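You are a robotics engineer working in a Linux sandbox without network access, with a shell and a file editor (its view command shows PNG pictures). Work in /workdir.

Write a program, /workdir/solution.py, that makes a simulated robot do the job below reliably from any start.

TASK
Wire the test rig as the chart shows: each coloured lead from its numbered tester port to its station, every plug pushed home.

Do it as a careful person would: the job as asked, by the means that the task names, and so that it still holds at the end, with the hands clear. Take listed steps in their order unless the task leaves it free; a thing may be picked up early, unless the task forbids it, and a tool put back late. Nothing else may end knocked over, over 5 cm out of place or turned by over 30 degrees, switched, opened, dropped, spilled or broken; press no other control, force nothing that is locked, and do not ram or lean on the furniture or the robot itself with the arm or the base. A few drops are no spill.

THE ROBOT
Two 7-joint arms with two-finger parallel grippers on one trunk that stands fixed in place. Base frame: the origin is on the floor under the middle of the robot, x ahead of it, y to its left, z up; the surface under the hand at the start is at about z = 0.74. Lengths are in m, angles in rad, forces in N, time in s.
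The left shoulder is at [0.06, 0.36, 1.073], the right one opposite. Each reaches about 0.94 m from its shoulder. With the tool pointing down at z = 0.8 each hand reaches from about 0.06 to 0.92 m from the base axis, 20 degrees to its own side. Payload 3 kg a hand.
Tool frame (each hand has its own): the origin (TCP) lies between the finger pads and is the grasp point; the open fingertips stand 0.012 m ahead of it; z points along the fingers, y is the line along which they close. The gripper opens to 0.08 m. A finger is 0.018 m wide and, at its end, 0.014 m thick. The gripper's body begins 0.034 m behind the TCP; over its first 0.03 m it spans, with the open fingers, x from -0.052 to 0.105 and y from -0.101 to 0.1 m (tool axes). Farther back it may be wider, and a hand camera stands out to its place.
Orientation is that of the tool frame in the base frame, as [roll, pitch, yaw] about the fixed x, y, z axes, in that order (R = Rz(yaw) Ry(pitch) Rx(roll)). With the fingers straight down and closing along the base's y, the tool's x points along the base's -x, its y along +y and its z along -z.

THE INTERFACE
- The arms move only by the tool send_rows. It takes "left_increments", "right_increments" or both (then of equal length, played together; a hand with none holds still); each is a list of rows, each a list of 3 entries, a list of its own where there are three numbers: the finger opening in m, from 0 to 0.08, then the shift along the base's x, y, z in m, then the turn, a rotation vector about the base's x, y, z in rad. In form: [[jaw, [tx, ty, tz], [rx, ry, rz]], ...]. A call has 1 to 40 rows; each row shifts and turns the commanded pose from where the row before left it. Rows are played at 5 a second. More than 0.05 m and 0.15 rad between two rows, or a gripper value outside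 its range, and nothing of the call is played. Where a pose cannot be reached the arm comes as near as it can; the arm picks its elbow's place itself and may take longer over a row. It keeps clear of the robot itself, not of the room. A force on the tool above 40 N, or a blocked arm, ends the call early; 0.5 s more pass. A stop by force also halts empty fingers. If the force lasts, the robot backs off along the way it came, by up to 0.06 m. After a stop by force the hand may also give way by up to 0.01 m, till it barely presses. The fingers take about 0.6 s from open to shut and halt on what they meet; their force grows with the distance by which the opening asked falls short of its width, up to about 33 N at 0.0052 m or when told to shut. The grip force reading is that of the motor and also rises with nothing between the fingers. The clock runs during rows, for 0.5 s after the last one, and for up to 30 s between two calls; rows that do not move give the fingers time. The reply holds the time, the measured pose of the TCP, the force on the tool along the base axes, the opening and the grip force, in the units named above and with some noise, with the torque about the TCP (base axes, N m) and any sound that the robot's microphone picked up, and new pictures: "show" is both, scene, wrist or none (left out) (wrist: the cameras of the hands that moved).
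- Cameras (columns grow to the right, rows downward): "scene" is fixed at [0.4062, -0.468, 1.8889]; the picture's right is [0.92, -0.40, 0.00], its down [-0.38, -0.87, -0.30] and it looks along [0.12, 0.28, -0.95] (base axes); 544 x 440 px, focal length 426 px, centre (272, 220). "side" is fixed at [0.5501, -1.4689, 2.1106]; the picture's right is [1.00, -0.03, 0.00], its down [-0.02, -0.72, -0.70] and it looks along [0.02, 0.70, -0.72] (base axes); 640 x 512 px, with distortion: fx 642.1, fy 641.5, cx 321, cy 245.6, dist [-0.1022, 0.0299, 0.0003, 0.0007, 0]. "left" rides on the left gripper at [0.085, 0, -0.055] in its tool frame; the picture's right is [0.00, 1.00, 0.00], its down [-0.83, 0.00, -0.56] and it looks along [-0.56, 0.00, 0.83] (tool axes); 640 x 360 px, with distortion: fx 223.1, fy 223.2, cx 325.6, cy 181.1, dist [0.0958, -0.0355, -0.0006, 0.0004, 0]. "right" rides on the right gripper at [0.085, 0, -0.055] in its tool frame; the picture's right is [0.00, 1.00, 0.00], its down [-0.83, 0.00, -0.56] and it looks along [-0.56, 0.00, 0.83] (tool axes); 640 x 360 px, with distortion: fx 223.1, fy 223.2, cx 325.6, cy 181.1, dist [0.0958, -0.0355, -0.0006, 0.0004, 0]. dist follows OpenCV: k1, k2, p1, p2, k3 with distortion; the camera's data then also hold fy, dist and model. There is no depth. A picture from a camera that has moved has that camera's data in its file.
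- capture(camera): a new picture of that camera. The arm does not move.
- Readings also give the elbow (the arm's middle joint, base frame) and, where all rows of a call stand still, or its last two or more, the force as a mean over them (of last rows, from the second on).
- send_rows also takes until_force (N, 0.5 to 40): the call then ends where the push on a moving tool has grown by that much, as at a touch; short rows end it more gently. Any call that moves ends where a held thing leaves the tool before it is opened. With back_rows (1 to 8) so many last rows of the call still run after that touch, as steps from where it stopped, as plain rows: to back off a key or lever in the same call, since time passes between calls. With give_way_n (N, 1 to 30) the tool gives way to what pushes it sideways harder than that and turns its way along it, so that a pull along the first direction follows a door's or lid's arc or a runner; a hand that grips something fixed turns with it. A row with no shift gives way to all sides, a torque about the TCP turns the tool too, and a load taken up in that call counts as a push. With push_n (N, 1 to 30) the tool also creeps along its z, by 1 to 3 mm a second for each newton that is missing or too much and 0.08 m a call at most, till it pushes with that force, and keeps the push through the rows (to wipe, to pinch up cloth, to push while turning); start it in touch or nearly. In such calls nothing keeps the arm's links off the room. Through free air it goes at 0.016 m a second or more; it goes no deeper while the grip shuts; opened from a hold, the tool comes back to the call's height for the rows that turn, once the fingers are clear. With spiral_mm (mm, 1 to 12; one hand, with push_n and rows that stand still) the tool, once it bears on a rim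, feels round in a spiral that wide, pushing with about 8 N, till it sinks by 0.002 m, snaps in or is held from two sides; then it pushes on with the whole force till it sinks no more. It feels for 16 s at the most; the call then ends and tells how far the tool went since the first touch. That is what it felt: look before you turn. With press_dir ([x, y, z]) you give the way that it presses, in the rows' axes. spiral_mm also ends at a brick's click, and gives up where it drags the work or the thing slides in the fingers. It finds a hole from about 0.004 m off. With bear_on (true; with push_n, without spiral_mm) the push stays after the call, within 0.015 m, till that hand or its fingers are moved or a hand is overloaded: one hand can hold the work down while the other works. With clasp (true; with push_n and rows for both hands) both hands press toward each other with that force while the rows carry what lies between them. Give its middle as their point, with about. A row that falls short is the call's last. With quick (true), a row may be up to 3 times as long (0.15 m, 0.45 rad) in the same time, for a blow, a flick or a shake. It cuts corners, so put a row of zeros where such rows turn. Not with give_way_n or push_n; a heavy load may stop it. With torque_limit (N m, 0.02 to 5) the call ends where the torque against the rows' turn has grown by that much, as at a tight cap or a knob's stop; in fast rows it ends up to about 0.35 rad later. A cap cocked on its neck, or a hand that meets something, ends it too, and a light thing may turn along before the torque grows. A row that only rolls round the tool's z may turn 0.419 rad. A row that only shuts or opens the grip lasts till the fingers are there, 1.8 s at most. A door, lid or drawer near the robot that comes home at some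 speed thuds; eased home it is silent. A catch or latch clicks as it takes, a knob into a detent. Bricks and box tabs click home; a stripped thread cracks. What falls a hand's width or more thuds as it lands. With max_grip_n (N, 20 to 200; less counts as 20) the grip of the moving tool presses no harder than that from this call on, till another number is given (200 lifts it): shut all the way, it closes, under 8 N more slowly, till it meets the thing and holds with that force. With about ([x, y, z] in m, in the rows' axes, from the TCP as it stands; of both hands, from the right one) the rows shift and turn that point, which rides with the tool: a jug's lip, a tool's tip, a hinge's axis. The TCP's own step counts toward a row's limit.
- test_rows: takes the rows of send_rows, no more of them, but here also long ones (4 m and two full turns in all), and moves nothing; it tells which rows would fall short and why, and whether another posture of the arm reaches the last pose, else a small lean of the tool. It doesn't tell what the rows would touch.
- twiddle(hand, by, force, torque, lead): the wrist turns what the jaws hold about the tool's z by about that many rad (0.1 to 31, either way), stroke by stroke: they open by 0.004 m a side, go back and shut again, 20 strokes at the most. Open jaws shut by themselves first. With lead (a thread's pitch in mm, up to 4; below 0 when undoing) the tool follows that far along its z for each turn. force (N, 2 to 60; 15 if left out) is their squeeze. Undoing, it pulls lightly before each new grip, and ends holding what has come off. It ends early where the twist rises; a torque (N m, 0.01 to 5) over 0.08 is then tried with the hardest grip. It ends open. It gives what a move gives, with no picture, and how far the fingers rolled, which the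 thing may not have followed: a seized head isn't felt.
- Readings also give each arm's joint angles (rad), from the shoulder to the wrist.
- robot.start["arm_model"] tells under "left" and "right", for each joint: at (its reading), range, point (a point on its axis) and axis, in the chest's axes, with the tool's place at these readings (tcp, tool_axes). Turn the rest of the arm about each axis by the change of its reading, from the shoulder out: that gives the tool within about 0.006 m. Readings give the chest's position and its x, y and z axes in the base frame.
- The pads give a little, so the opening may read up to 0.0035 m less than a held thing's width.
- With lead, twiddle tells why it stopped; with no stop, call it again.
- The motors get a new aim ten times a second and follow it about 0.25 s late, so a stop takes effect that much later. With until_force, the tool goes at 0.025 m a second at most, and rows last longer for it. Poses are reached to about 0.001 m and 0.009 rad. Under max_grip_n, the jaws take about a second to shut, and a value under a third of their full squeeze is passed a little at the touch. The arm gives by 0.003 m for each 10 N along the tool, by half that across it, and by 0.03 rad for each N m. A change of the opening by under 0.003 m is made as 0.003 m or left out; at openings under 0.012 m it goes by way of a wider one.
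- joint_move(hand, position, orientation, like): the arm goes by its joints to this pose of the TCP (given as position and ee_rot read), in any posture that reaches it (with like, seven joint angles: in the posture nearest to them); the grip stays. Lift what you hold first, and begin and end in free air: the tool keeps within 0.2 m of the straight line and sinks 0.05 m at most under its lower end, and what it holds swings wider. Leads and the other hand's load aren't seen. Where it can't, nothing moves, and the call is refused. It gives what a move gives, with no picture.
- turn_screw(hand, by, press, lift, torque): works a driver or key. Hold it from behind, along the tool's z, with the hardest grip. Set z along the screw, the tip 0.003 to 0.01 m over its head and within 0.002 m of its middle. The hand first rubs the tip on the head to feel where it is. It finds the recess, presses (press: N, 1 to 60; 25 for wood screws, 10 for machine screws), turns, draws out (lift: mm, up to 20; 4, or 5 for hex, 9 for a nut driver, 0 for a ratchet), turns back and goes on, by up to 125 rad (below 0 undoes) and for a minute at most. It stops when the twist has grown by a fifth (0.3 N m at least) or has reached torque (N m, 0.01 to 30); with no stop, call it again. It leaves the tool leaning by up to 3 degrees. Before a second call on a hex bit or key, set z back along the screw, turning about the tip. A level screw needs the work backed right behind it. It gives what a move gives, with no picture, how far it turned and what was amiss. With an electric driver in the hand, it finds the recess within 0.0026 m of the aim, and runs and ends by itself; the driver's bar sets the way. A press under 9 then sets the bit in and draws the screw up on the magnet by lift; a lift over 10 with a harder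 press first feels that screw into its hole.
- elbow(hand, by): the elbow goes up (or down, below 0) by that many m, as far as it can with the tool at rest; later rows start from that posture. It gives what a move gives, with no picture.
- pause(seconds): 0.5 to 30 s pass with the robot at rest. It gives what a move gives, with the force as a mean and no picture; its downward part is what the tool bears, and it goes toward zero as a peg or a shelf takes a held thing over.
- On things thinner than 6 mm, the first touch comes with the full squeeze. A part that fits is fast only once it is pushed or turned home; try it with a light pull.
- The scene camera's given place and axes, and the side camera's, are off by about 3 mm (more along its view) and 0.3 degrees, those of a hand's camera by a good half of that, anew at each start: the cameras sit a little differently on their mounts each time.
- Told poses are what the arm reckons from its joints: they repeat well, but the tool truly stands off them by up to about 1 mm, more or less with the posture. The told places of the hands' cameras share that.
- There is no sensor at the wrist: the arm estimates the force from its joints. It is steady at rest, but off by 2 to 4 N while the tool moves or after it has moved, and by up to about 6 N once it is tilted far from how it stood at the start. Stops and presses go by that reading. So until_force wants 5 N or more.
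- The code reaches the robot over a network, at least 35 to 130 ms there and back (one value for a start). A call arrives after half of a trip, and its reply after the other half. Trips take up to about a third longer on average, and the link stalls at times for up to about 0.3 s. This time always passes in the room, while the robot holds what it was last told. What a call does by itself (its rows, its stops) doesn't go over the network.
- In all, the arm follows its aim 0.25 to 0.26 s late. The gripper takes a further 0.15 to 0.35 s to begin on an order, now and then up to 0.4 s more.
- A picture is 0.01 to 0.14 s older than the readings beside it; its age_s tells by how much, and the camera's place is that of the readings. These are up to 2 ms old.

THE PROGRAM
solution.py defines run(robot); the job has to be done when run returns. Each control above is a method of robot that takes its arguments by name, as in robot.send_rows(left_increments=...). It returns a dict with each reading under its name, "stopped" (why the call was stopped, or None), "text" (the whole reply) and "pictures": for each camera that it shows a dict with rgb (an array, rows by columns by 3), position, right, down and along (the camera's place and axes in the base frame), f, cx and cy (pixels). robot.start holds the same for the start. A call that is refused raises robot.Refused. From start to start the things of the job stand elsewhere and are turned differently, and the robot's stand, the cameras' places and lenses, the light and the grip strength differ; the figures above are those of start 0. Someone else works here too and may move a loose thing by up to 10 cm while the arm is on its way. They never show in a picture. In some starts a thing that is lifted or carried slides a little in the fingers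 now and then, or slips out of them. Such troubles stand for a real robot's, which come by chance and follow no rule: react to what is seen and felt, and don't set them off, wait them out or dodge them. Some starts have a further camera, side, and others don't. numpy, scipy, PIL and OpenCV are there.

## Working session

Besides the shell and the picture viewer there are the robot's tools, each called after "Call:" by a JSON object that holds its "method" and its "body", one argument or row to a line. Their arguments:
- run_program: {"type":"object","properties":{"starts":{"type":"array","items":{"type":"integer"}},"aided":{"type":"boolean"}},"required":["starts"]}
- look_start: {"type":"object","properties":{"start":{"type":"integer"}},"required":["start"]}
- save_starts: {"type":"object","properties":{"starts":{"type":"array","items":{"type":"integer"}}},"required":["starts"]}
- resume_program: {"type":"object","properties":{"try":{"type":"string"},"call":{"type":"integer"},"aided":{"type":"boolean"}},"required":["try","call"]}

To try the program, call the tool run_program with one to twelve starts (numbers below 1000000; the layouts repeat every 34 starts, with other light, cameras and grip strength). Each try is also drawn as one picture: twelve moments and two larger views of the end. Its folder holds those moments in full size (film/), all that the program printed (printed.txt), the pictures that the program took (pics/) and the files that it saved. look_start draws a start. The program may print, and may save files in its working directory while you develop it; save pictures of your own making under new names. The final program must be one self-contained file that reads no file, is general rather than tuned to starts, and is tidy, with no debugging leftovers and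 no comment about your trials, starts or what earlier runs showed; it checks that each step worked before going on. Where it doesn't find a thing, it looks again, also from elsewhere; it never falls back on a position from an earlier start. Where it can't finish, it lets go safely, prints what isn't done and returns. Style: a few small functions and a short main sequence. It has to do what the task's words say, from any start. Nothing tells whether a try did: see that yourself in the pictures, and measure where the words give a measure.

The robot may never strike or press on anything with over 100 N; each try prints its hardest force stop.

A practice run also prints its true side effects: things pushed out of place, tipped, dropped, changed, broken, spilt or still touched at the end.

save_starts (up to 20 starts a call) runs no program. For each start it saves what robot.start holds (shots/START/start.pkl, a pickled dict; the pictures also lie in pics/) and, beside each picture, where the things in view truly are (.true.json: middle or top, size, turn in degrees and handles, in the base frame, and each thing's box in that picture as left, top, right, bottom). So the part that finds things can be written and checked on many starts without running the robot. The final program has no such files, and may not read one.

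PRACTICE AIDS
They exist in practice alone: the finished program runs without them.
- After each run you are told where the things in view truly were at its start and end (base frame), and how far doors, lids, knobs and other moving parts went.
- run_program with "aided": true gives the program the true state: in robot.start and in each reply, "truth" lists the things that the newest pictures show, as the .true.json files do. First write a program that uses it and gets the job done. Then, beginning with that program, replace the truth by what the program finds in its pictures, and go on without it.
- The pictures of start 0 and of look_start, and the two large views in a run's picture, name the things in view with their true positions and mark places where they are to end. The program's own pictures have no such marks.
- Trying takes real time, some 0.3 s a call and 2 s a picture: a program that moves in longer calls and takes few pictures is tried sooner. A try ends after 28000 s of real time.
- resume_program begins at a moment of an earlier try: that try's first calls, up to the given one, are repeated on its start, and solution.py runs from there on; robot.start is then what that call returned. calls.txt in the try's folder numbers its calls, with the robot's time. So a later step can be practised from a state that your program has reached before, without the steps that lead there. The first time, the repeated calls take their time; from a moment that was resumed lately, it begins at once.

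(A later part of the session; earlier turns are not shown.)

```bash
cd /workdir; grep -B16 -A10 'passed its limit' runs/049_start532/out.txt | cut -c1-220; grep 'passed its limit' runs/0*/out.txt | cut -c1-80
```

```text
   move left t 1646.9 [ 0.679 -0.06   0.98  -0.002  0.1  ] err [-0.2 -0.2  0.1  3.3  1. ] F [-0.7 -0.6 -2.2] w 0.0228 q [ 1.   0.7 -0.5  1.3  0.3  1.1  0.4] 
   move left t 1651.5 [0.34  0.53  1.073 0.    0.   ] err [ 1.6  0.3  0.2 -1.6 -4. ] F [-0.3 -0.8 -0.6] w 0.0799 q [ 0.4 -1.  -0.8  2.7 -0.7  1.4  0.1] 
   move left t 1654.7 [ 0.483 -0.021  1.13   0.001 -0.1  ] err [-0.2 -0.5  0.8 -0.6  0. ] F [-0.4  0.4 -0.5] w 0.0799 q [ 1.   0.1 -0.3  1.8  0.1  1.3  0.7] 
   move left t 1658.0 [ 0.483  0.239  1.13   0.001 -0.1  ] err [ 0.6 -0.4 -0.4 -1.2 -3. ] F [-0.7 -0.3  0.2] w 0.0799 q [ 0.9 -0.4 -0.5  2.2 -0.2  1.3  0.4] 
   move left t 1662.5 [0.34  0.53  1.073 0.    0.   ] err [ 0.9 -0.3  0.4 -3.6 -2. ] F [-1.  -0.4  0.8] w 0.0799 q [ 0.4 -1.  -0.8  2.7 -0.7  1.4  0.1] 
   move right t 1665.3 [ 0.484 -0.261  1.13   0.001 -0.1  ] err [ 0.2 -1.1  0.1 -0.7  2. ] F [-0.2  0.6  1.1] w 0.0799 q [ 0.4 -0.3 -0.2  2.2 -0.   1.3  0.3] 
   move right t 1669.3 [ 0.484 -0.521  1.13   0.001 -0.1  ] err [-0.   0.5  0.2  4.1  0. ] F [0.4 1.6 1.1] w 0.0799 q [ 0.2 -0.3 -0.5  2.2 -0.2  1.3 -0.2] 
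   move right t 1672.3 [ 0.34  -0.53   1.073  0.     0.   ] err [-0.3 -0.1 -0.4  0.4  4. ] F [ 0.6 -0.1  0.8] w 0.0799 q [ 0.  -0.8 -0.5  2.7 -0.4  1.2 -0.2] 
MAP 21 t1671 c966 | r(0.21,-0.51) r(0.25,-0.13)
   test left_ left hand would fall short: row 3, 4, 5, 6, 7, 8, 9, 10, 11 (row 3: the arm is stretched; short by 0.028 m and
   test left_ left hand would fall short: row 3, 4, 5, 6, 7, 8, 9, 10 (row 3: joint 7 at its end (1 is at the shoulder); sho
PINCH right red [ 0.209 -0.51   0.013] -1.44 0.026
   move right t 1678.1 [ 0.567 -0.67   0.843 -1.438  0.1  ] err [ 1.2 -0.  -0.4 -2.8 -4. ] F [ 0.3  0.1 -0.9] w 0.0257 q [-0.1  0.5 -0.4  2.1  0.2  0.5  0.8] 
   move right t 1680.0 [ 0.565 -0.651  0.798 -1.438  0.   ] err [0.2 0.1 1.1 1.9 0. ] F [-0.8 -0.7  1.7] w 0.0257 q [-0.2  0.6 -0.3  2.1  0.3  0.5  0.7] 
   move right t 1681.0 [ 0.565 -0.651  0.771 -1.438  0.   ] err [-0.5  0.4  0.6 -1.1 -2. ] F [0.6 0.1 2.4] w 0.0257 q [-0.2  0.6 -0.3  2.1  0.4  0.5  0.7] 
   move right t 1683.5 [ 0.565 -0.651  0.753 -1.438  0.   ] err [ 0.2 -0.1 -0.8 -1.1 -2. ] F [0.2 1.  0.9] w 0.0259 q [-0.2  0.7 -0.3  2.   0.4  0.5  0.7] 
   !! 1684.5 stopped in row 1 (right hand): the force on the tool passed its limit at 40 N (the readings are from after the None
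Trying anew: the fingers did not close on the lead alone
   move right t 1687.5 [ 0.559 -0.601  0.98  -1.442  0.1  ] err [-0.1  0.   0.4 -0.1 -2. ] F [-0.2  1.6  0.9] w 0.0259 q [ 0.1  0.1 -0.5  2.2 -0.   0.8  1. ] 
   move right t 1690.7 [ 0.34  -0.53   1.073  0.     0.   ] err [-0.8  0.5 -0.3  1.6  7. ] F [-0.5 -0.7  0.3] w 0.0799 q [ 0.  -0.8 -0.5  2.7 -0.4  1.2 -0.2] 
   move left t 1694.0 [ 0.483 -0.021  1.13   0.001 -0.1  ] err [-0.2 -1.7 -1.4 -2.1  1. ] F [-0.3  0.6  0.3] w 0.0799 q [ 1.   0.1 -0.3  1.8  0.1  1.3  0.7] 
   move left t 1697.4 [ 0.483  0.239  1.13   0.001 -0.1  ] err [-0.2 -0.1  0.  -3.7  1. ] F [-0.9  0.  -0.1] w 0.0799 q [ 0.8 -0.4 -0.5  2.2 -0.1  1.3  0.4] 
   move left t 1700.4 [0.34  0.53  1.073 0.    0.   ] err [ 0.2 -0.2  0.   0.6  2. ] F [-0.4 -0.2  1.4] w 0.0799 q [ 0.4 -1.  -0.8  2.7 -0.6  1.4  0. ] 
   move right t 1703.1 [ 0.484 -0.261  1.13   0.001 -0.1  ] err [ 0.4 -0.5 -0.5 -0.2 -6. ] F [-0.3  0.6  0.5] w 0.0799 q [ 0.4 -0.3 -0.2  2.2 -0.   1.3  0.3] 
   move right t 1707.2 [ 0.484 -0.521  1.13   0.001 -0.1  ] err [ 0.1  0.3 -0.6  2.5 -1. ] F [-0.8 -1.2  0. ] w 0.0799 q [ 0.2 -0.3 -0.5  2.2 -0.2  1.3 -0.2] 
   move right t 1710.2 [ 0.34  -0.53   1.073  0.     0.   ] err [ 0.4  0.2 -0.5  1.6  5. ] F [ 1.  -0.2  0.8] w 0.0799 q [-0.  -0.8 -0.5  2.7 -0.4  1.2 -0.2] 
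MAP 22 t1709 c991 | r(0.21,-0.51) r(0.25,-0.14)
runs/008_start0/out.txt:stopped in row 5 (right hand): the force on the tool pas
runs/011_start1/out.txt:   move left t 136.2 [ 0.399 -0.079  0.755 -1.687  0.524
runs/011_start1/out.txt:<run_path>.Trouble: stopped in row 1 (left hand): the fo
runs/011_start11/out.txt:   move left t 64.9 [ 0.567 -0.043  0.751 -1.797  0.   
runs/012_start1/out.txt:   move left t 57.2 [0.608 0.301 0.751 1.762 0.   ] err 
runs/012_start9/out.txt:   move left t 57.5 [0.546 0.317 0.751 1.805 0.   ] err 
runs/017_start8/out.txt:   !! 11470.0 stopped in row 16 (left hand): the force o
runs/017_start8/out.txt:Trying anew: stopped in row 16 (left hand): the force on
runs/018_start0/out.txt:   !! 769.5 stopped in row 2 (left hand): the force on t
runs/018_start0/out.txt:   !! 1083.0 stopped in row 2 (left hand): the force on 
runs/018_start0/out.txt:ENDED Trouble('stopped in row 2 (left hand): the force o
runs/018_start7/out.txt:   !! 825.2 stopped in row 2 (left hand): the force on t
runs/018_start7/out.txt:ENDED Trouble('stopped in row 2 (left hand): the force o
runs/028_start27/out.txt:   !! 380.2 stopped in row 4 (left hand): the force on 
runs/032_start66/out.txt:   !! 1480.1 stopped in row 2 (right hand): the force o
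runs/049_start532/out.txt:   !! 1684.5 stopped in row 1 (right hand): the force 
```

```bash
cd /workdir; cat build.sh; ./build.sh; wc -l solution.py; awk 'length>120' solution.py | head; grep -n "dbg\|pickle\|open(\|truth" solution.py | head; ls runs | tail -20
```

```text
#!/bin/bash
cd /workdir; cat src/*.py "$@" > solution.py; python -c "import ast;ast.parse(open('solution.py').read())"; wc -l solution.py
1207 solution.py
1207 solution.py
047_start356
047_start443
048_start500
048_start503
048_start509
048_start526
048_start534
048_start537
048_start543
048_start560
048_start568
048_start571
048_start602
048_start636
049_start500
049_start532
049_start534
049_start566
049_start670
049_start704
```

```bash
cd /workdir; sed -n 1,420p solution.py
```

```text
"""Wires the test rig as its chart shows.

The hand cameras find the socket row and read the chart and the station labels. Then the robot looks at
the bench, takes one step and looks again: it lays crowded leads in the open and plugs each lead into its
station and its port, pushing till the plug snaps. Last it looks at every plug from close by.
"""
from itertools import product

import cv2
import numpy as np
from scipy import ndimage, optimize
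from scipy.spatial.transform import Rotation

# ---- Geometry and cameras

TABLE_Z = 0.74
UP = np.array([0.0, 0.0, 1.0])
PORTS = 0.12 - 0.04 * np.arange(7)  # places along the rig's face, left of the middle port
STATIONS = np.array([0.33, 0.26, 0.19, -0.19, -0.26, -0.33, -0.40])
SOCKETS = np.concatenate([PORTS, STATIONS])
SOCKET_Z = 0.04
FINGER_ROW = 238  # the fingers show below this row of a hand camera's picture
FINGERTIP = np.array([0.0088, 0.0518, 0.0084])  # the light end of an open finger, in the tool frame
CELL = 0.0004  # resolution of flat patches cut from a picture


def unit(v):
    return v / np.linalg.norm(v, axis=-1, keepdims=True)


def heading(yaw):
    return np.stack([np.cos(yaw), np.sin(yaw), np.zeros_like(yaw)], -1)


def wrap(angle):
    return (angle + np.pi) % (2 * np.pi) - np.pi


def turn(vector):
    return Rotation.from_rotvec(vector).as_matrix()


def rotvec(matrix):
    return Rotation.from_matrix(matrix).as_rotvec()


def grid(*axes):
    return np.stack(np.meshgrid(*axes, indexing="ij"), -1).reshape(-1, len(axes))


class View:
    """One picture with its camera model; `mount` corrects the camera's told place and axes."""

    def __init__(self, picture, hand=None, tool=None, mount=np.zeros(6)):
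        self.rgb = np.asarray(picture["rgb"])
        self.hand, self.tool = hand, tool
        self.told = (np.array(picture["position"], float),
                     np.array([picture["right"], picture["down"], picture["along"]], float))
        self.focal = np.array([picture["f"], picture.get("fy", picture["f"])], float)
        self.centre = np.array([picture["cx"], picture["cy"]], float)
        self.dist = np.array(picture.get("dist", np.zeros(5)), float)
        self.grey = self.rgb.astype(np.float32).mean(2)
        self.remount(mount)

    def remount(self, mount):
        position, axes = self.told
        self.position = position + mount[:3] @ axes
        self.axes = turn(mount[3:]) @ axes

    def project(self, points):
        local = (np.asarray(points, float) - self.position) @ self.axes.T
        depth = np.maximum(local[..., 2], 1e-4)
        x, y = local[..., 0] / depth, local[..., 1] / depth
        k1, k2, p1, p2, k3 = self.dist
        r2 = np.minimum(x * x + y * y, 2.6)
        gain = 1 + r2 * (k1 + r2 * (k2 + r2 * k3))
        u = x * gain + 2 * p1 * x * y + p2 * (r2 + 2 * x * x)
        v = y * gain + p1 * (r2 + 2 * y * y) + 2 * p2 * x * y
        return np.stack([u, v], -1) * self.focal + self.centre

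    def sees(self, points, margin=2, last_row=FINGER_ROW):
        """Which points lie in the part of the picture that the fingers leave free."""
        u, v = np.moveaxis(self.project(points), -1, 0)
        height, width = self.grey.shape
        bottom = last_row if self.hand else height
        return (u >= margin) & (u < width - margin) & (v >= margin) & (v < bottom - margin)

    def sample(self, image, points):
        pixels = np.clip(self.project(points), -9, 9999).astype(np.float32)
        flat = pixels.reshape(-1, 2)
        pad = -len(flat) % 1024
        grid = np.concatenate([flat, np.zeros((pad, 2), np.float32)]).reshape(-1, 1024, 2)
        values = cv2.remap(image, grid, None, cv2.INTER_LINEAR, borderMode=cv2.BORDER_REPLICATE)
        return values.reshape((-1,) + image.shape[2:])[:len(flat)].reshape(pixels.shape[:-1] + image.shape[2:])


class Rig:
    """Frame of the socket row: `out` from its face, `along` to the left of port 4, `up` from the bench."""

    def __init__(self, x, y, yaw):
        self.origin = np.array([x, y, TABLE_Z])
        self.yaw = yaw
        self.inward = heading(yaw)
        self.left = np.cross(UP, self.inward)

    def point(self, out, along, up=0.0):
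        out, along, up = (np.asarray(c, float)[..., None] for c in (out, along, up))
        return self.origin - out * self.inward + along * self.left + up * UP

    def local(self, points):
        offset = np.asarray(points) - self.origin
        return -offset @ self.inward, offset @ self.left, offset[..., 2]

    def socket(self, index):
        return self.point(0, SOCKETS[index], SOCKET_Z)


# ---- Finding the rig

def rig_contrast(views, poses):
    """How well the light station faces and the dark tester face and bench fit each (x, y, yaw)."""
    faces = [s + side for s in STATIONS for side in (-0.02, 0.02)]
    light = [(0, s, z) for s in faces for z in (0.008, 0.028)]
    dark = [(0.009, s, 0) for s in faces] + [(0, s, z) for s in (0.372, -0.442) for z in (0.008, 0.02, 0.03)]
    dark += [(0, s, z) for s in (-0.14, -0.13, -0.06, 0.06, 0.13, 0.14) for z in (0.008, 0.02)]
    out, along, up = np.array(light + dark).T
    weight = np.concatenate([np.full(len(light), 1 / len(light)), np.full(len(dark), -1 / len(dark))])
    x, y, yaw = poses.T[..., None]
    points = np.stack([x - out * np.cos(yaw) - along * np.sin(yaw), y - out * np.sin(yaw) + along * np.cos(yaw),
                       np.broadcast_to(TABLE_Z + up, x.shape[:1] + up.shape)], -1)
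    total = np.zeros(points.shape[:2])
    count = np.zeros(points.shape[:2])
    for view in views:
        shade = np.log(cv2.GaussianBlur(view.rgb.min(2).astype(np.float32), (0, 0), 1) + 10)
        shade = np.clip((shade - np.percentile(shade[:FINGER_ROW], 20)) / 0.6, 0, 1)
        seen = view.sees(points)
        total += seen * (view.sample(shade, points) - 0.5)
        count += seen
    return (total / np.maximum(count, 1)) @ weight


def rough_rig(views):
    """The rig's pose to about a centimetre, searched over all that the arms can reach."""
    poses = grid(np.arange(0.55, 0.98, 0.012), np.arange(-0.42, 0.25, 0.015), np.arange(-0.3, 0.301, 0.03))
    for step in (1, 0.3):
        best = poses[np.argmax(rig_contrast(views, poses))]
        poses = best + grid(*[np.linspace(-1, 1, 9)] * 3) * step * np.array([0.014, 0.018, 0.04])
    scores = rig_contrast(views, poses)
    return Rig(*poses[scores >= scores.max() - 0.01].mean(0))


def locate(view, image, centre, across, down, template, mask, reach):
    """The pixel at which a flat pattern, expected at `centre` in the plane across/down, is seen, or None."""
    half = len(template) // 2
    span = half + int(reach / CELL)
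    rows, cols = np.mgrid[-span:span + 1, -span:span + 1][..., None] * CELL
    patch = view.sample(image, centre + cols * across + rows * down)
    blur = 0.8 * np.linalg.norm(centre - view.position) / view.focal[0] / CELL
    template = cv2.GaussianBlur(template.astype(np.float32), (0, 0), blur)
    match = cv2.matchTemplate(patch, template, cv2.TM_CCOEFF_NORMED, mask=mask.astype(np.float32))
    match = np.nan_to_num(match, posinf=0, neginf=0)
    row, col = np.unravel_index(np.argmax(match), match.shape)
    if match[row, col] < 0.8 or not (0 < row < len(match) - 1 and 0 < col < len(match) - 1):
        return None
    peak = [0.5 * (a - c) / (a - 2 * b + c - 1e-9)
            for a, b, c in (match[row - 1:row + 2, col], match[row, col - 1:col + 2])]
    shift = (np.array([row, col]) + peak + half - span) * CELL
    return view.project(centre + shift[1] * across + shift[0] * down)


def find_ring(view, rig, index, reach):
    """The pixel of an empty socket's ring, or None."""
    socket = rig.socket(index)
    if not view.sees(socket, 8, 250) or unit(socket - view.position) @ rig.inward < 0.55:
        return None
    radius = np.hypot(*np.mgrid[-28:29, -28:29]) * CELL
    ring, face = (1.0, 0.15) if index < len(PORTS) else (0.4, 1.0)
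    template = np.where(radius < 0.0028, 0.0, np.where(radius < 0.008, ring, face))
    return locate(view, view.grey, socket, rig.left, UP, template, radius < 0.011, reach)


def find_fingertips(views):
    """Marks for the light ends of one hand's open fingers; the darkest of several pictures hides the room."""
    view = views[0]
    darkest = np.min([v.rgb.min(2) for v in views], 0).astype(np.float32)
    down, across = np.mgrid[-15:16, -15:16] * CELL
    template = (abs(across) < 0.0026) & (down < 0.0001)
    position, axes = view.tool
    tips = [position + axes @ (FINGERTIP * [1, side, 1]) for side in (1, -1)]
    pixels = [locate(view, darkest, tip, axes[:, 1], axes[:, 2], template, np.ones_like(down), 0.009) for tip in tips]
    return [(view, tip, pixel) for tip, pixel in zip(tips, pixels) if pixel is not None]


def fit_rig(rig, rings, tips):
    """The rig's pose and the mounts of both hand cameras that best explain the rings and fingertips."""
    spread = np.tile([0.0012] * 3 + [0.002] * 3, 2)
    views = {mark[0] for mark in rings + tips}

    def residual(p):
        for view in views:
            view.remount(p[3:9] if view.hand == "left" else p[9:])
        trial = Rig(*p[:3])
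        misses = [view.project(trial.socket(index)) - pixel for view, index, pixel in rings]
        misses += [4 * (view.project(tip) - pixel) for view, tip, pixel in tips]
        return np.concatenate([np.ravel(misses) / 0.8, p[3:] / spread])

    start = np.concatenate([rig.origin[:2], [rig.yaw], np.zeros(12)])
    best = optimize.least_squares(residual, start, x_scale=0.002, loss="soft_l1").x
    residual(best)
    return Rig(*best[:3]), {"left": best[3:9], "right": best[9:]}


# ---- Finding the leads

HUES = {"red": 1, "orange": 23, "yellow": 51, "green": 128, "blue": 220, "purple": 264}
COLOURS = list(HUES) + ["white"]
BODY_R, BODY_HALF, LEAD_LENGTH = 0.007, 0.013, 0.43
MAP_CELL = 0.0015
MAP_OUT, MAP_ALONG = np.mgrid[0.004:0.53:MAP_CELL, -0.66:0.66:MAP_CELL]


def hue_misses(hue):
    """How many degrees a hue lies from that of each coloured lead."""
    return abs((hue[..., None] - np.array(list(HUES.values()), np.float32) + 180) % 360 - 180)


def colour_layers(view, rig):
    """Per pixel, how surely it shows each lead colour (0 to 1), and last whether it shows the dark bench."""
    probes = rig.point(*grid(np.arange(0.02, 0.4, 0.01), np.arange(-0.58, 0.58, 0.01)).T)
    probes = probes[view.sees(probes)]
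    rgb = view.rgb.astype(np.float32)
    bench = np.median(view.sample(rgb, probes) if len(probes) > 20 else rgb[:100].reshape(-1, 3), 0)
    rgb /= np.maximum(bench, 1)
    hue, saturation, _ = cv2.split(cv2.cvtColor(rgb, cv2.COLOR_RGB2HSV))
    chroma = rgb.max(2) - rgb.min(2)
    miss = hue_misses(hue)
    nearest = (miss == miss.min(2, keepdims=True)) & (miss < 22)
    pale = (saturation <= 0.22) | (view.rgb.min(2) > 185)  # overexposed white has lost the camera's colour cast
    strength = np.dstack([nearest * (chroma * ~pale)[..., None], (rgb.min(2) - 1) * pale])
    level = strength / np.maximum(ndimage.maximum_filter(strength, (5, 5, 1)), [0.8] * len(HUES) + [1.4])
    dark = (chroma < 0.2) & (rgb.max(2) < 1.4)
    return np.dstack([np.clip((level - 0.3) / 0.4, 0, 1), dark]).astype(np.float32)


def plug_templates(colour):
    """For each heading, weights on the map that favour a plug's body with its cord behind and nothing ahead."""
    yaws = np.arange(48) * np.pi / 24
    out, along = np.mgrid[-24:25, -24:25] * MAP_CELL
    for yaw in yaws:
        a, b = -out * np.cos(yaw) + along * np.sin(yaw), abs(out * np.sin(yaw) + along * np.cos(yaw))
        body = (abs(a) < 0.012) & (b < 0.006)
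        tail = (a < -0.013) & (a > -0.029) & (b < 0.003)
        flank = (a > -0.022) & (a < 0.014) & (b > 0.0105) & (b < 0.014)
        nose = (a > 0.017) & (a < 0.033) & (b < 0.007)
        if colour == "white":
            nose &= (a > 0.026) | (b > 0.005)
        parts = ((body, 0.8), (tail, 0.2), (flank, -0.5), (nose, -0.3))
        yield yaw, sum(weight * part / part.sum() for part, weight in parts).astype(np.float32)


class Plug:
    """A loose plug; its pin points toward the heading `yaw`, raised by `pitch`."""

    def __init__(self, colour, centre, yaw, score, pitch=0.0):
        self.colour, self.centre, self.yaw, self.score, self.pitch = colour, centre, wrap(yaw), score, pitch


class BenchMap:
    """The bench seen from above, pieced together from several pictures."""

    def __init__(self, views, rig):
        self.rig = rig
        self.points = rig.point(MAP_OUT, MAP_ALONG, 0.006)
        total = np.zeros(MAP_OUT.shape + (len(COLOURS) + 1,), np.float32)
        weight = np.zeros(MAP_OUT.shape, np.float32)
        for view in views:
            seen = view.sees(self.points)
            sight = view.position - self.points[seen]
            share = (sight[:, 2] ** 2 / np.linalg.norm(sight, axis=1) ** 3) ** 8
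            layers = colour_layers(view, rig)
            values = [view.sample(layers[..., k:k + 4].copy(), self.points[seen]) for k in (0, 4)]
            total[seen] += share[:, None] * np.hstack(values)
            weight[seen] += share
        layers = total / np.maximum(weight, 1e-20)[..., None]
        self.top = self.outline(layers[..., -1] > 0.5)
        self.layers = layers[..., :-1] * self.top[..., None]
        self.plugs = {colour: self.find_plugs(colour) for colour in COLOURS}
        for k, plugs in enumerate(self.plugs.values()):
            if len(plugs) == 2:
                self.layers[..., k] *= sum(np.linalg.norm(self.points - p.centre, axis=2) for p in plugs) < LEAD_LENGTH

    @staticmethod
    def outline(dark):
        """Where the bench is: the hull of the dark top in front of the tester."""
        labels, _ = ndimage.label(ndimage.binary_opening(dark, iterations=3))
        near = labels[(MAP_OUT < 0.3) & (abs(MAP_ALONG) < 0.3)]
        cells = np.argwhere(np.isin(labels, np.unique(near[near > 0])))
        hull = cv2.convexHull(cells[:, ::-1].astype(np.int32))
        return cv2.erode(cv2.fillConvexPoly(np.zeros(dark.shape, np.uint8), hull, 1), np.ones((5, 5), np.uint8)) > 0

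    def layer(self, colour):
        return np.ascontiguousarray(self.layers[..., COLOURS.index(colour)])

    def lookup(self, image, points):
        out, along, _ = self.rig.local(points)
        cells = [(out - MAP_OUT[0, 0]) / MAP_CELL, (along - MAP_ALONG[0, 0]) / MAP_CELL]
        return ndimage.map_coordinates(image, cells, order=1, mode="nearest")

    def room(self, colour):
        """For each cell, how far it is to a lead of another colour or to the bench's edge."""
        others = cv2.blur(self.layers[..., [c != colour for c in COLOURS]].sum(2), (3, 3)) > 0.55
        return ndimage.distance_transform_edt(~others & (self.top | (MAP_OUT < 0.02))) * MAP_CELL

    def find_plugs(self, colour):
        """The loose plugs of that colour, the surer one first."""
        own = self.layer(colour)
        thick = cv2.blur(own, (7, 7))
        peaks = np.argwhere((thick > 0.65) & (thick >= cv2.dilate(thick, np.ones((9, 9))) - 0.02))
        padded = np.pad(own, 36)
        templates = list(plug_templates(colour))
        found, tried = [], []
        for peak in peaks[np.argsort(-thick[tuple(peaks.T)])]:
            if len(tried) >= 6 or any(np.hypot(*(peak - other)) < 8 for other in tried):
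                continue
            tried.append(peak)
            patch = padded[peak[0]:peak[0] + 73, peak[1]:peak[1] + 73]
            scores = np.array([cv2.matchTemplate(patch, template, cv2.TM_CCORR) for _, template in templates])
            k, row, col = np.unravel_index(np.argmax(scores), scores.shape)
            out, along = (peak + [row - 12, col - 12]) * MAP_CELL + [MAP_OUT[0, 0], MAP_ALONG[0, 0]]
            found.append(Plug(colour, self.rig.point(out, along, BODY_R), self.rig.yaw + templates[k][0], scores.max()))
        kept = []
        for plug in sorted(found, key=lambda p: -p.score):
            if plug.score > 0.82 and all(np.linalg.norm(plug.centre - other.centre) > 0.02 for other in kept):
                kept.append(plug)
        return kept[:2]

    def cord(self, colour):
        """Points along the middle of a lead, and the lead's direction at each."""
        smooth = cv2.GaussianBlur(self.layer(colour), (0, 0), 2)
        by_out, by_along = np.gradient(smooth)
        tensor = [cv2.GaussianBlur(t, (0, 0), 4) for t in (2 * by_out * by_along, by_along ** 2 - by_out ** 2)]
        ridge = (smooth > 0.35) & (smooth > 0.93 * cv2.dilate(smooth, np.ones((3, 3))))
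        return self.points[ridge], self.rig.yaw + 0.5 * np.arctan2(tensor[0][ridge], tensor[1][ridge])


# ---- Moving an arm

DOWN = np.diag([-1.0, 1.0, -1.0])
OPEN = 0.08


class Trouble(Exception):
    """A step did not go as planned; the bench has to be looked at again."""


def pose(position, yaw, lean):
    """A hand pose: the fingers point down, leaning by `lean` toward the heading `yaw`."""
    return np.array([*position, yaw, lean], float)


def orientation(at):
    return turn(at[3] * UP) @ turn([0, -at[4], 0]) @ DOWN


def shifted(at, ahead=0.0, up=0.0, lean=None):
    return pose(at[:3] + ahead * heading(at[3]) + up * UP, at[3], at[4] if lean is None else lean)


class Arm:
    """One arm with its latest readings; `picked_at` is where the thing in its hand came from."""

    def __init__(self, robot, name):
        self.robot, self.name = robot, name
        self.side = 1 if name == "left" else -1
        self.shoulder = np.array(robot.start["chest position"]) + robot.start["arm_model"][name]["point"][0]
        self.home = pose(self.shoulder + [0.28, 0.17 * self.side, 0], 0, 0)
        self.jaw, self.mount, self.picked_at, self.heard = OPEN, np.zeros(6), None, ""
        self.note(robot.start)

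    def note(self, reply):
        self.reply = reply
        self.heard += reply.get("heard", "")
        self.axes = Rotation.from_euler("xyz", self.reading("ee_rot")).as_matrix()
        yaw = np.arctan2(-self.axes[0, 1], self.axes[1, 1])
        self.pose = pose(self.reading("position"), self.facing(yaw), -np.arcsin(self.axes[2, 0]))

    def reading(self, name):
        return np.array(self.reply[f"{self.name}_{name}"])

    def force(self):
        return np.array(self.reply.get(f"{self.name}_mean force", self.reading("wrist_force")))

    def facing(self, yaw):
        """That heading, counted the way round that suits this arm's wrist."""
        return wrap(yaw + 0.8 * self.side) - 0.8 * self.side

    def rows(self, poses, step, twist):
        """Increments through the poses; a sideways tilt of the tool is taken out on the way."""
        path = [self.pose]
        for goal in poses:
            way = goal - path[-1]
            count = int(max(np.linalg.norm(way[:3]) / step, np.linalg.norm(way[3:]) / twist)) + 1
            path += list(np.linspace(path[-1], goal, count + 1)[1:])
        tilt = rotvec(self.axes @ orientation(self.pose).T)
        fading = np.maximum(1 - 0.025 * np.arange(len(path)) / (np.linalg.norm(tilt) + 1e-9), 0)
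        axes = [turn(share * tilt) @ orientation(at) for at, share in zip(path, fading)]
        return [[self.jaw, (b - a)[:3].tolist(), rotvec(new @ old.T).tolist()]
                for a, b, old, new in zip(path, path[1:], axes, axes[1:])]

    def send(self, rows, **options):
        self.note(self.robot.send_rows(**{f"{self.name}_increments": rows}, **options))

    def rest(self, rows, first=np.zeros(3), **options):
        """Stand still for some rows, after one small shift if `first` gives it."""
        shifts = [first.tolist()] + [[0, 0, 0]] * (rows - 1)
        self.send([[self.jaw, shift, [0, 0, 0]] for shift in shifts], **options)

    def grip(self, opening):
        self.jaw = opening
        self.rest(3)
```

```bash
cd /workdir; sed -n 420,830p solution.py
```

```text
        self.rest(3)
        return float(self.reading("gripper_width"))

    def look(self):
        self.rest(1, show="wrist")
        return View(self.reply["pictures"][self.name], self.name, (self.pose[:3], self.axes), self.mount)

    def reaches(self, *poses):
        try:
            reply = self.robot.test_rows(**{f"{self.name}_increments": self.rows(poses, 0.3, 0.8)})
        except self.robot.Refused:
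            return False
        return not any("fall short" in key for key in reply)

    def move(self, *poses, step=0.045, **options):
        """Go through the poses; tells whether the last one was reached."""
        rows = self.rows(poses, step, 0.12)
        for first in range(0, len(rows), 40):
            self.send(rows[first:first + 40], **options)
            if self.reply["stopped"]:
                return False
        miss = abs(self.pose - poses[-1])
        return miss[:3].max() < 0.006 and miss[3:].max() < 0.05

    def go(self, *poses, **options):
        if not self.move(*poses, **options):
            raise Trouble(self.reply["stopped"] or "the arm fell short")

    def settle(self, at):
        for _ in range(3):
            self.go(at, step=0.015)
            if abs(self.pose - at)[1:3].max() < 0.0005:
                break

    def travel(self, goal, *onward, step=0.045):
        """Cross free air to `goal` and arrive in a relaxed posture, from which the arm can go on."""
        if self.reaches(goal, *onward) and self.move(goal, step=step):
            if abs(self.reading("joint angles")[[2, 4]]).max() < 1.2:
                return
        x, y, _ = goal[:3] - self.shoulder
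        swing = -np.arctan2(y, x)
        angles = Rotation.from_matrix(orientation(goal)).as_euler("xyz")
        try:
            self.note(self.robot.joint_move(hand=self.name, position=goal[:3].tolist(), orientation=angles.tolist(),
                                            like=[swing, -0.3, 0, 2.4, 0, 1.1, swing + goal[3]]))
        except self.robot.Refused:
            self.move(goal, step=step)

    def park(self):
        self.jaw = OPEN
        self.travel(self.home)


# ---- Looking at the rig, the chart and the bench

def tour(arm, poses):
    """One picture from each pose, then back out of the other arm's way."""
    views = []
    for at in poses:
        arm.move(at)
        views.append(arm.look())
    arm.park()
    return views


def find_rig(arms):
    """Finds the socket row, and with its rings calibrates both hand cameras."""
    far = []
    for arm in arms:
        arm.park()
    for reach in (0.5, 0.58, 0.42):
        far += [view for arm in arms for view in tour(arm, [pose([reach, 0.2 * arm.side - 0.07, 0.96], 0, 0.4)])]
        rig = rough_rig(far)
        stands = ((0.17, 0.26, 0.15, 0.4), (0.17, 0.06, 0.15, 0.4), (0.32, 0.2, 0.12, 0.2))
        near = {arm: tour(arm, [pose(rig.point(out, along * arm.side, up), rig.yaw, lean)
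                                for out, along, up, lean in stands]) for arm in arms}
        rings = [(view, index, find_ring(view, rig, index, 0.012))
                 for views in near.values() for view in views for index in range(len(SOCKETS))]
        rings = [ring for ring in rings if ring[2] is not None]
        if len({index for _, index, _ in rings}) >= 12:
            rig, mounts = fit_rig(rig, rings, [tip for views in near.values() for tip in find_fingertips(views)])
            for arm in arms:
                arm.mount = mounts[arm.name]
            return rig
    raise Trouble("the test rig was not found")


def chart_point(rig, row, along):
    """A point on the chart that leans behind the tester; its rows count from port 1."""
    return rig.point(-0.2608 + 0.01153 * row, along, 0.3556 - 0.03175 * row)


def chart_colours(view, rig):
    """The colour of each chart row's line, taken against the paper beside it."""
    rows, along = np.mgrid[:len(PORTS), -0.06:-0.025:0.002]
    line, paper = (np.median(view.sample(view.rgb, chart_point(rig, rows + shift, along)), 1) for shift in (0, 0.35))
    hue, saturation, _ = cv2.cvtColor((line / paper).astype(np.float32)[None], cv2.COLOR_RGB2HSV)[0].T
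    return [COLOURS[np.argmin(miss)] if s > 0.25 else "white" for miss, s in zip(hue_misses(hue), saturation)]


def chart_word(view, rig, row):
    """The station's name in a chart row, cut to its ink and scaled to the width it has on a label."""
    rows, along = np.mgrid[-0.42:0.42:0.02, -0.0715:-0.196:-0.02 * 0.0338]
    patch = view.sample(view.grey, chart_point(rig, row + rows, along))
    first, last = np.flatnonzero(patch.min(0) < (patch.min() + patch.max()) / 2)[[0, -1]]
    scale = 0.0535 / CELL / (last - first + 1)
    word = cv2.resize(patch[:, first:last + 1], None, fx=scale, fy=scale)
    margin = max(len(word) - 44, 0) // 2
    return word[margin:len(word) - margin]


def station_label(views, rig, along):
    """The label over a station's socket, cut from the nearest picture."""
    up, across = np.mgrid[0.011:-0.011:-CELL, 0.029:-0.029:-CELL]
    points = rig.point(0, along + across, 0.066 + up)
    view = min(views, key=lambda v: np.linalg.norm(v.position - points.mean((0, 1))))
    return view.sample(view.grey, points)


def read_chart(arms, rig):
    """For each lead colour, its (station, port) among the sockets, as the chart and the station labels give them."""
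    for arm, shift in ((arms[1], 0.0), (arms[0], 0.02), (arms[1], -0.03)):
        chart, = tour(arm, [pose(rig.point(0.03, -0.04 + shift, 0.44), rig.yaw, 0.6)])
        close = [view for a, along in zip(arms, (0.26, -0.295))
                 for view in tour(a, [pose(rig.point(0.11, along + shift, 0.15), rig.yaw, 0.4)])]
        labels = [station_label(close, rig, along) for along in STATIONS]
        words = [chart_word(chart, rig, row) for row in range(len(PORTS))]
        likeness = np.array([[cv2.matchTemplate(label, word, cv2.TM_CCOEFF_NORMED).max() for label in labels]
                             for word in words])
        ports, stations = optimize.linear_sum_assignment(-likeness)
        colours = chart_colours(chart, rig)
        if sorted(colours) == sorted(COLOURS) and likeness[ports, stations].min() > 0.6:
            return {colour: (len(PORTS) + station, port) for colour, port, station in zip(colours, ports, stations)}
    raise Trouble("the chart could not be read")


def survey(arms, rig, shift):
    """Pictures of the whole bench from above; `shift` moves the viewpoints toward the rig, and sideways too."""
    views = []
    for arm in arms:
        stands = rig.point(0.29 - shift, (np.array([0.12, 0.38]) + abs(shift)) * arm.side, 0.39)
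        views += tour(arm, [pose(stand, rig.yaw, -0.1) for stand in stands])
    return views


def plug_gap(view, rig, index):
    """How far from the rig's face the colour of a plug's ridge ends."""
    out, aside = np.mgrid[0.018:-0.004:-0.0002, -0.002:0.0021:0.001]
    ridge = view.sample(view.rgb, rig.point(out, SOCKETS[index] + aside, SOCKET_Z + BODY_R)).mean(1)
    body = ridge[:20].mean(0)
    return out[np.argmax(np.linalg.norm(ridge - body, axis=1) > 0.3 * np.linalg.norm(body)), 0]


def inspect_socket(arm, rig, index):
    """How far a socket's plug seems to stick out, seen from close by; infinite if the socket is empty."""
    view, = tour(arm, [pose(rig.point(0.065, SOCKETS[index], 0.165), rig.yaw, -0.05)])
    gap = plug_gap(view, rig, index)
    return np.inf if gap > 0.009 and find_ring(view, rig, index, 0.003) is not None else gap


# ---- A plug's exact pose; its parts are cylinders (from, to, radius) along its axis

BODY, RELIEF, PIN = (-0.0122, 0.0122, 0.007), (-0.022, -0.012, 0.0033), (0.012, 0.022, 0.0022)
TAIL, HALO = (-0.045, -0.021, 0.007), (-0.017, 0.017, 0.011)
WINDOW = 90


def plug_axes(yaw, pitch):
    """The directions along a plug, to its left and above it."""
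    return (turn(yaw * UP) @ turn([0, -pitch, 0])).T


def silhouette(view, corner, parts, at):
    """How parts of a plug at (x, y, z, yaw, pitch) would look in a window of the picture."""
    axis, left, above = plug_axes(*at[3:])
    angles = np.linspace(0, 2 * np.pi, 24)[:, None]
    circle = np.cos(angles) * left + np.sin(angles) * above
    image = np.zeros((6 * WINDOW, 6 * WINDOW), np.uint8)
    for *ends, radius in parts:
        pixels = view.project(np.vstack([at[:3] + end * axis + radius * circle for end in ends]))
        corners = np.round(((pixels - corner) * 6 + 2.5) * 16).astype(np.int32)
        cv2.fillConvexPoly(image, cv2.convexHull(corners), 255, shift=4)
    return cv2.resize(image.astype(np.float32) / 255, (WINDOW, WINDOW), interpolation=cv2.INTER_AREA)


def refit(views, rig, plug, pitch):
    """The plug's pose from its outline in close pictures, searched from a first guess at its pitch."""
    parts = [BODY, RELIEF, PIN] if plug.colour == "white" else [BODY, RELIEF]
    windows = [(view, np.round(view.project(plug.centre)) - WINDOW // 2) for view in views]
    seen = [cv2.warpAffine(colour_layers(view, rig)[..., COLOURS.index(plug.colour)].copy(),
                           np.c_[np.eye(2), -corner], (WINDOW, WINDOW)) for view, corner in windows]
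    start = np.array([*plug.centre, plug.yaw, pitch])
    steps = np.diag([0.0004, 0.0004, 0.0004, 0.02, 0.02])

    def drawn(at, shape):
        return np.array([silhouette(*window, shape, at) for window in windows])

    def residual(at, weight, blur):
        misses = ndimage.gaussian_filter((drawn(at, parts) - seen) * weight, (0, blur, blur))
        return np.concatenate([misses.ravel(), (at - start) / [0.02, 0.02, 0.01, 0.5, 0.5]])

    at = start
    for blur in (5, 5, 3, 3, 2, 2, 1, 1, 1):
        weight = 1 - drawn(at, [TAIL])
        slopes = np.array([residual(at + e, weight, blur) - residual(at - e, weight, blur) for e in steps]).T / 2
        at = at - np.linalg.lstsq(slopes, residual(at, weight, blur))[0] @ steps
    model, around = drawn(at, parts) * weight, drawn(at, [HALO]) * weight
    score = 1 - (abs(model - seen) * around).sum((1, 2)) / np.maximum(model.sum((1, 2)), 1)
    resting = TABLE_Z + max(radius * np.cos(at[4]) + end * abs(np.sin(at[4])) for _, end, radius in (BODY, PIN))
    height = at[2] if at[2] > resting + 0.0017 else resting
    return Plug(plug.colour, np.array([*at[:2], height]), at[3], score.min(), at[4])


# ---- Handling leads and plugs

LEAN = np.radians(30)
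GRIP_BACK, GRIP_ABOVE = 0.012, 0.010  # from a plug's centre to the grasp point
PLUG_GAP, SOCKET_GAP, CORD_GAP = 0.026, 0.022, 0.018  # finger openings before a grasp
PLUG_WIDTHS, LEAD_WIDTHS = (0.0115, 0.0145), (0.001, 0.0145)  # openings that show a good grasp
HANG, TOUCH_DOWN = 0.41, 0.375  # hand heights at which a lead hangs free, and at which its end lands
GUARD, SNAG_GUARD = {"until_force": 8}, {"until_force": 12}
LEVEL_HOLD = (np.array([-0.0054, 0, 0.0147]), LEAN)
HOLE_SEARCH = np.array([(0, 0), (0, 3), (0, -3), (3, 0), (-3, 0), (0, 6), (0, -6), (0, 9)]) / 1000  # left, up
WIGGLES = (0.002, 0.002, -0.006)
PUSH_FORCES = {"home": 13, "rim": 10, "jammed": 18, "slipped": 0}
ARM_STIFFNESS = 3000


def skimming(point, yaw, lean):
    """The pose in which the fingertips just clear the bench."""
    return pose([*point[:2], TABLE_Z + 0.012 * np.cos(lean) + 0.009 * np.sin(lean) + 0.0014], yaw, lean)


def plug_grasp(arm, plug):
    """The leaning grasp on a plug's rear that lets the hand push it all the way home."""
    axis, _, above = plug_axes(plug.yaw, plug.pitch)
    at = pose(plug.centre - GRIP_BACK * axis + GRIP_ABOVE * above, arm.facing(plug.yaw), LEAN + min(plug.pitch, 0.03))
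    at[2] = max(at[2], skimming(at, *at[3:])[2])
    return at


def overlook(grasp):
    """The pose from which the hand camera sees the grasp point from close by."""
    return shifted(grasp, 0.02, 0.09, 0.1)


def way_in(grasp):
    return [shifted(grasp, 0, 0.22, 0.1), overlook(grasp), shifted(grasp, 0, 0.045), grasp]


def way_out(at):
    return [shifted(at, -0.005, 0.04), shifted(at, -0.05, TABLE_Z + 0.24 - at[2], 0.1)]


def way_up(grasp):
    """Peels a loose lead off the bench till it hangs from the hand, well inside the bench's front edge."""
    top = shifted(grasp, -0.12, TABLE_Z + HANG - grasp[2], 0.1)
    top[0] = max(top[0], 0.38)
    return [shifted(grasp, 0, 0.03), shifted(grasp, -0.02, 0.1, 0.1), top]


def way_down(hang, end):
    """An arc that keeps a hanging lead stretched, so that it lies down straight behind the hand."""
    start = shifted(hang, 0, TOUCH_DOWN - HANG)
    return [start + (end - start) * share ** np.array([1, 1, 1.8, 1, 1]) for share in np.linspace(0, 1, 6)]


def lift_lead(arm):
    """Lift the held lead till it hangs; stops if it snags."""
    arm.go(*way_up(arm.pose), step=0.03, **SNAG_GUARD)


def lower_lead(arm, hang, end):
    arm.travel(hang, end, step=0.03)
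    arm.rest(6)
    arm.go(*way_down(hang, end), step=0.025)


def take_hold(arm, grasp, widths):
    """Feel down to the grasp and shut the fingers on something of the expected width."""
    arm.go(shifted(grasp, 0, 0.018), step=0.02)
    arm.move(grasp, step=0.002, **GUARD)
    if arm.pose[2] > grasp[2] + 0.003:
        raise Trouble("something lies under the fingers")
    if not widths[0] < arm.grip(0.0) < widths[1]:
        arm.grip(PLUG_GAP)
        raise Trouble("the fingers did not close on the lead alone")
    arm.picked_at = grasp


def let_go(arm, opening=PLUG_GAP):
    arm.grip(opening)
    arm.picked_at = None


def withdraw(arm):
    """Rise clear of the bench and the rig, then park."""
    if arm.pose[2] < TABLE_Z + 0.2:
        arm.move(*way_out(arm.pose))
    arm.park()


def put_back(arm):
    """Lay whatever the hand still holds where it was picked up."""
    if arm.reading("gripper_width") > LEAD_WIDTHS[0]:
        above = shifted(arm.picked_at, 0, 0.08, 0.2)
        if not arm.move(above, step=0.02):
            arm.travel(above)
        arm.move(shifted(arm.picked_at, 0, 0.02), step=0.02)
        arm.move(shifted(arm.picked_at, 0, 0.003), step=0.003, **GUARD)
    let_go(arm)


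def sight_plug(arm, rig, plug):
    """A plug's exact pose, from close pictures taken over it and from one side."""
    high, over = way_in(plug_grasp(arm, plug))[:2]
    aside = 0.09 * np.cross(UP, heading(over[3]))
    aside *= min((1, -1), key=lambda way: abs(rig.local(over[:3] + way * aside)[0] - 0.25))
    arm.go(high)
    arm.move(pose(over[:3] + aside, *over[3:]))
    views = [arm.look()]
    arm.go(over)
    views.append(arm.look())
    plug = max((refit(views, rig, plug, pitch) for pitch in (0, -0.5)), key=lambda p: p.score)
    if plug.score < 0.75:
        raise Trouble("the plug is not where it was seen")
    return plug


def pick_plug(arm, rig, plug):
    """Grasp a plug; gives the hold: the plug's centre in the tool frame, and the lean at which it is level."""
    arm.jaw = PLUG_GAP
    plug = sight_plug(arm, rig, plug)
    arm.go(shifted(plug_grasp(arm, plug), 0, 0.045))
    take_hold(arm, plug_grasp(arm, plug), PLUG_WIDTHS)
    return arm.axes.T @ (plug.centre - arm.pose[:3]) * [1, 0, 1], arm.pose[4] - plug.pitch


def pinch_lead(arm, rig, colour, grasp, gap):
    """Check from close by that the lead still lies there, and pinch it."""
    arm.jaw = gap
    arm.go(*way_in(grasp)[:2])
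    view = arm.look()
    across = np.linspace(-0.012, 0.012, 25)[:, None] * np.cross(UP, heading(grasp[3]))
    layer = colour_layers(view, rig)[..., COLOURS.index(colour)].copy()
    shown = view.sample(layer, [*grasp[:2], TABLE_Z + 0.004] + across)
    if shown.sum() < 2:
        raise Trouble("the lead is not where it was seen")
    grasp = pose(grasp[:3] + np.average(across, 0, shown), *grasp[3:])
    arm.go(shifted(grasp, 0, 0.045))
    take_hold(arm, grasp, LEAD_WIDTHS)


def rake(arm, stroke):
    """Draw the shut fingertips over the bench, to bring leads that lie too close to the rig into the open."""
    start, *middle, end = stroke
    arm.grip(0.0)
    arm.go(*rake_approach(start))
    arm.move(shifted(start, 0, 0.018), start, step=0.002, **GUARD)
    lift = max(0.0, arm.pose[2] - start[2] - 0.002)
    arm.move(*[shifted(at, 0, lift) for at in middle], end, step=0.015, **SNAG_GUARD)


def rake_approach(start):
    """The way down to a stroke; it comes from the middle, so that the arm does not twist round at its shoulder."""
    high = shifted(start, -0.06, 0.16)
    inner = pose([high[0], np.clip(high[1], -0.28, 0.28), high[2]], *high[3:])
    return [inner, high, shifted(start, -0.03, 0.03), shifted(start, -0.006, 0.018)]


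def rake_stroke(rig, out, along):
    return [skimming(rig.point(o, along), rig.yaw, lean) for o, lean in ((out, LEAN), (out + 0.06, 0.15), (0.25, 0.15))]


def seated_pose(rig, index, hold=LEVEL_HOLD):
    """Where the hand stands when the plug that it holds is home; the tester's tall face limits how upright it is."""
    centre, level = hold
    lean = max(level, LEAN - (0.04 if index < len(PORTS) else 0.15))
    axis = plug_axes(rig.yaw, lean - level)[0]
    at = pose(rig.socket(index) + 0.004 * rig.inward + 0.001 * UP - (BODY_HALF + 0.004) * axis, rig.yaw, lean)
    at[:3] -= orientation(at) @ centre
    return at


def stand_off(seated):
    return shifted(seated, -0.035, 0.035)


def holds_plug(arm):
    return arm.reading("gripper_width") > PLUG_WIDTHS[0]


def push_outcome(arm, shortfalls):
    """Where a push stands, given how far from home the hand was after each step."""
    if "snap" in arm.heard:
        return "home"
    if not holds_plug(arm):
        return "slipped"
    stalled = len(shortfalls) > 2 and shortfalls[-3] - shortfalls[-1] < 0.0009
    return "rim" if stalled and shortfalls[-1] > 0.0065 else "jammed"


def push(arm, rig, seated, idle):
    """Press on in small steps up to the force that the outcome allows, and ease off again; gives the outcome."""
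    shortfalls = []
    for _ in range(16):
        arm.rest(3, 0.0015 * rig.inward)
        force = max((idle - arm.force()) @ rig.inward, 0)
        shortfalls.append((seated - arm.pose)[:3] @ rig.inward)
        outcome = push_outcome(arm, shortfalls)
        if arm.reply["stopped"] or shortfalls[-1] < -0.004 or force >= PUSH_FORCES[outcome]:
```

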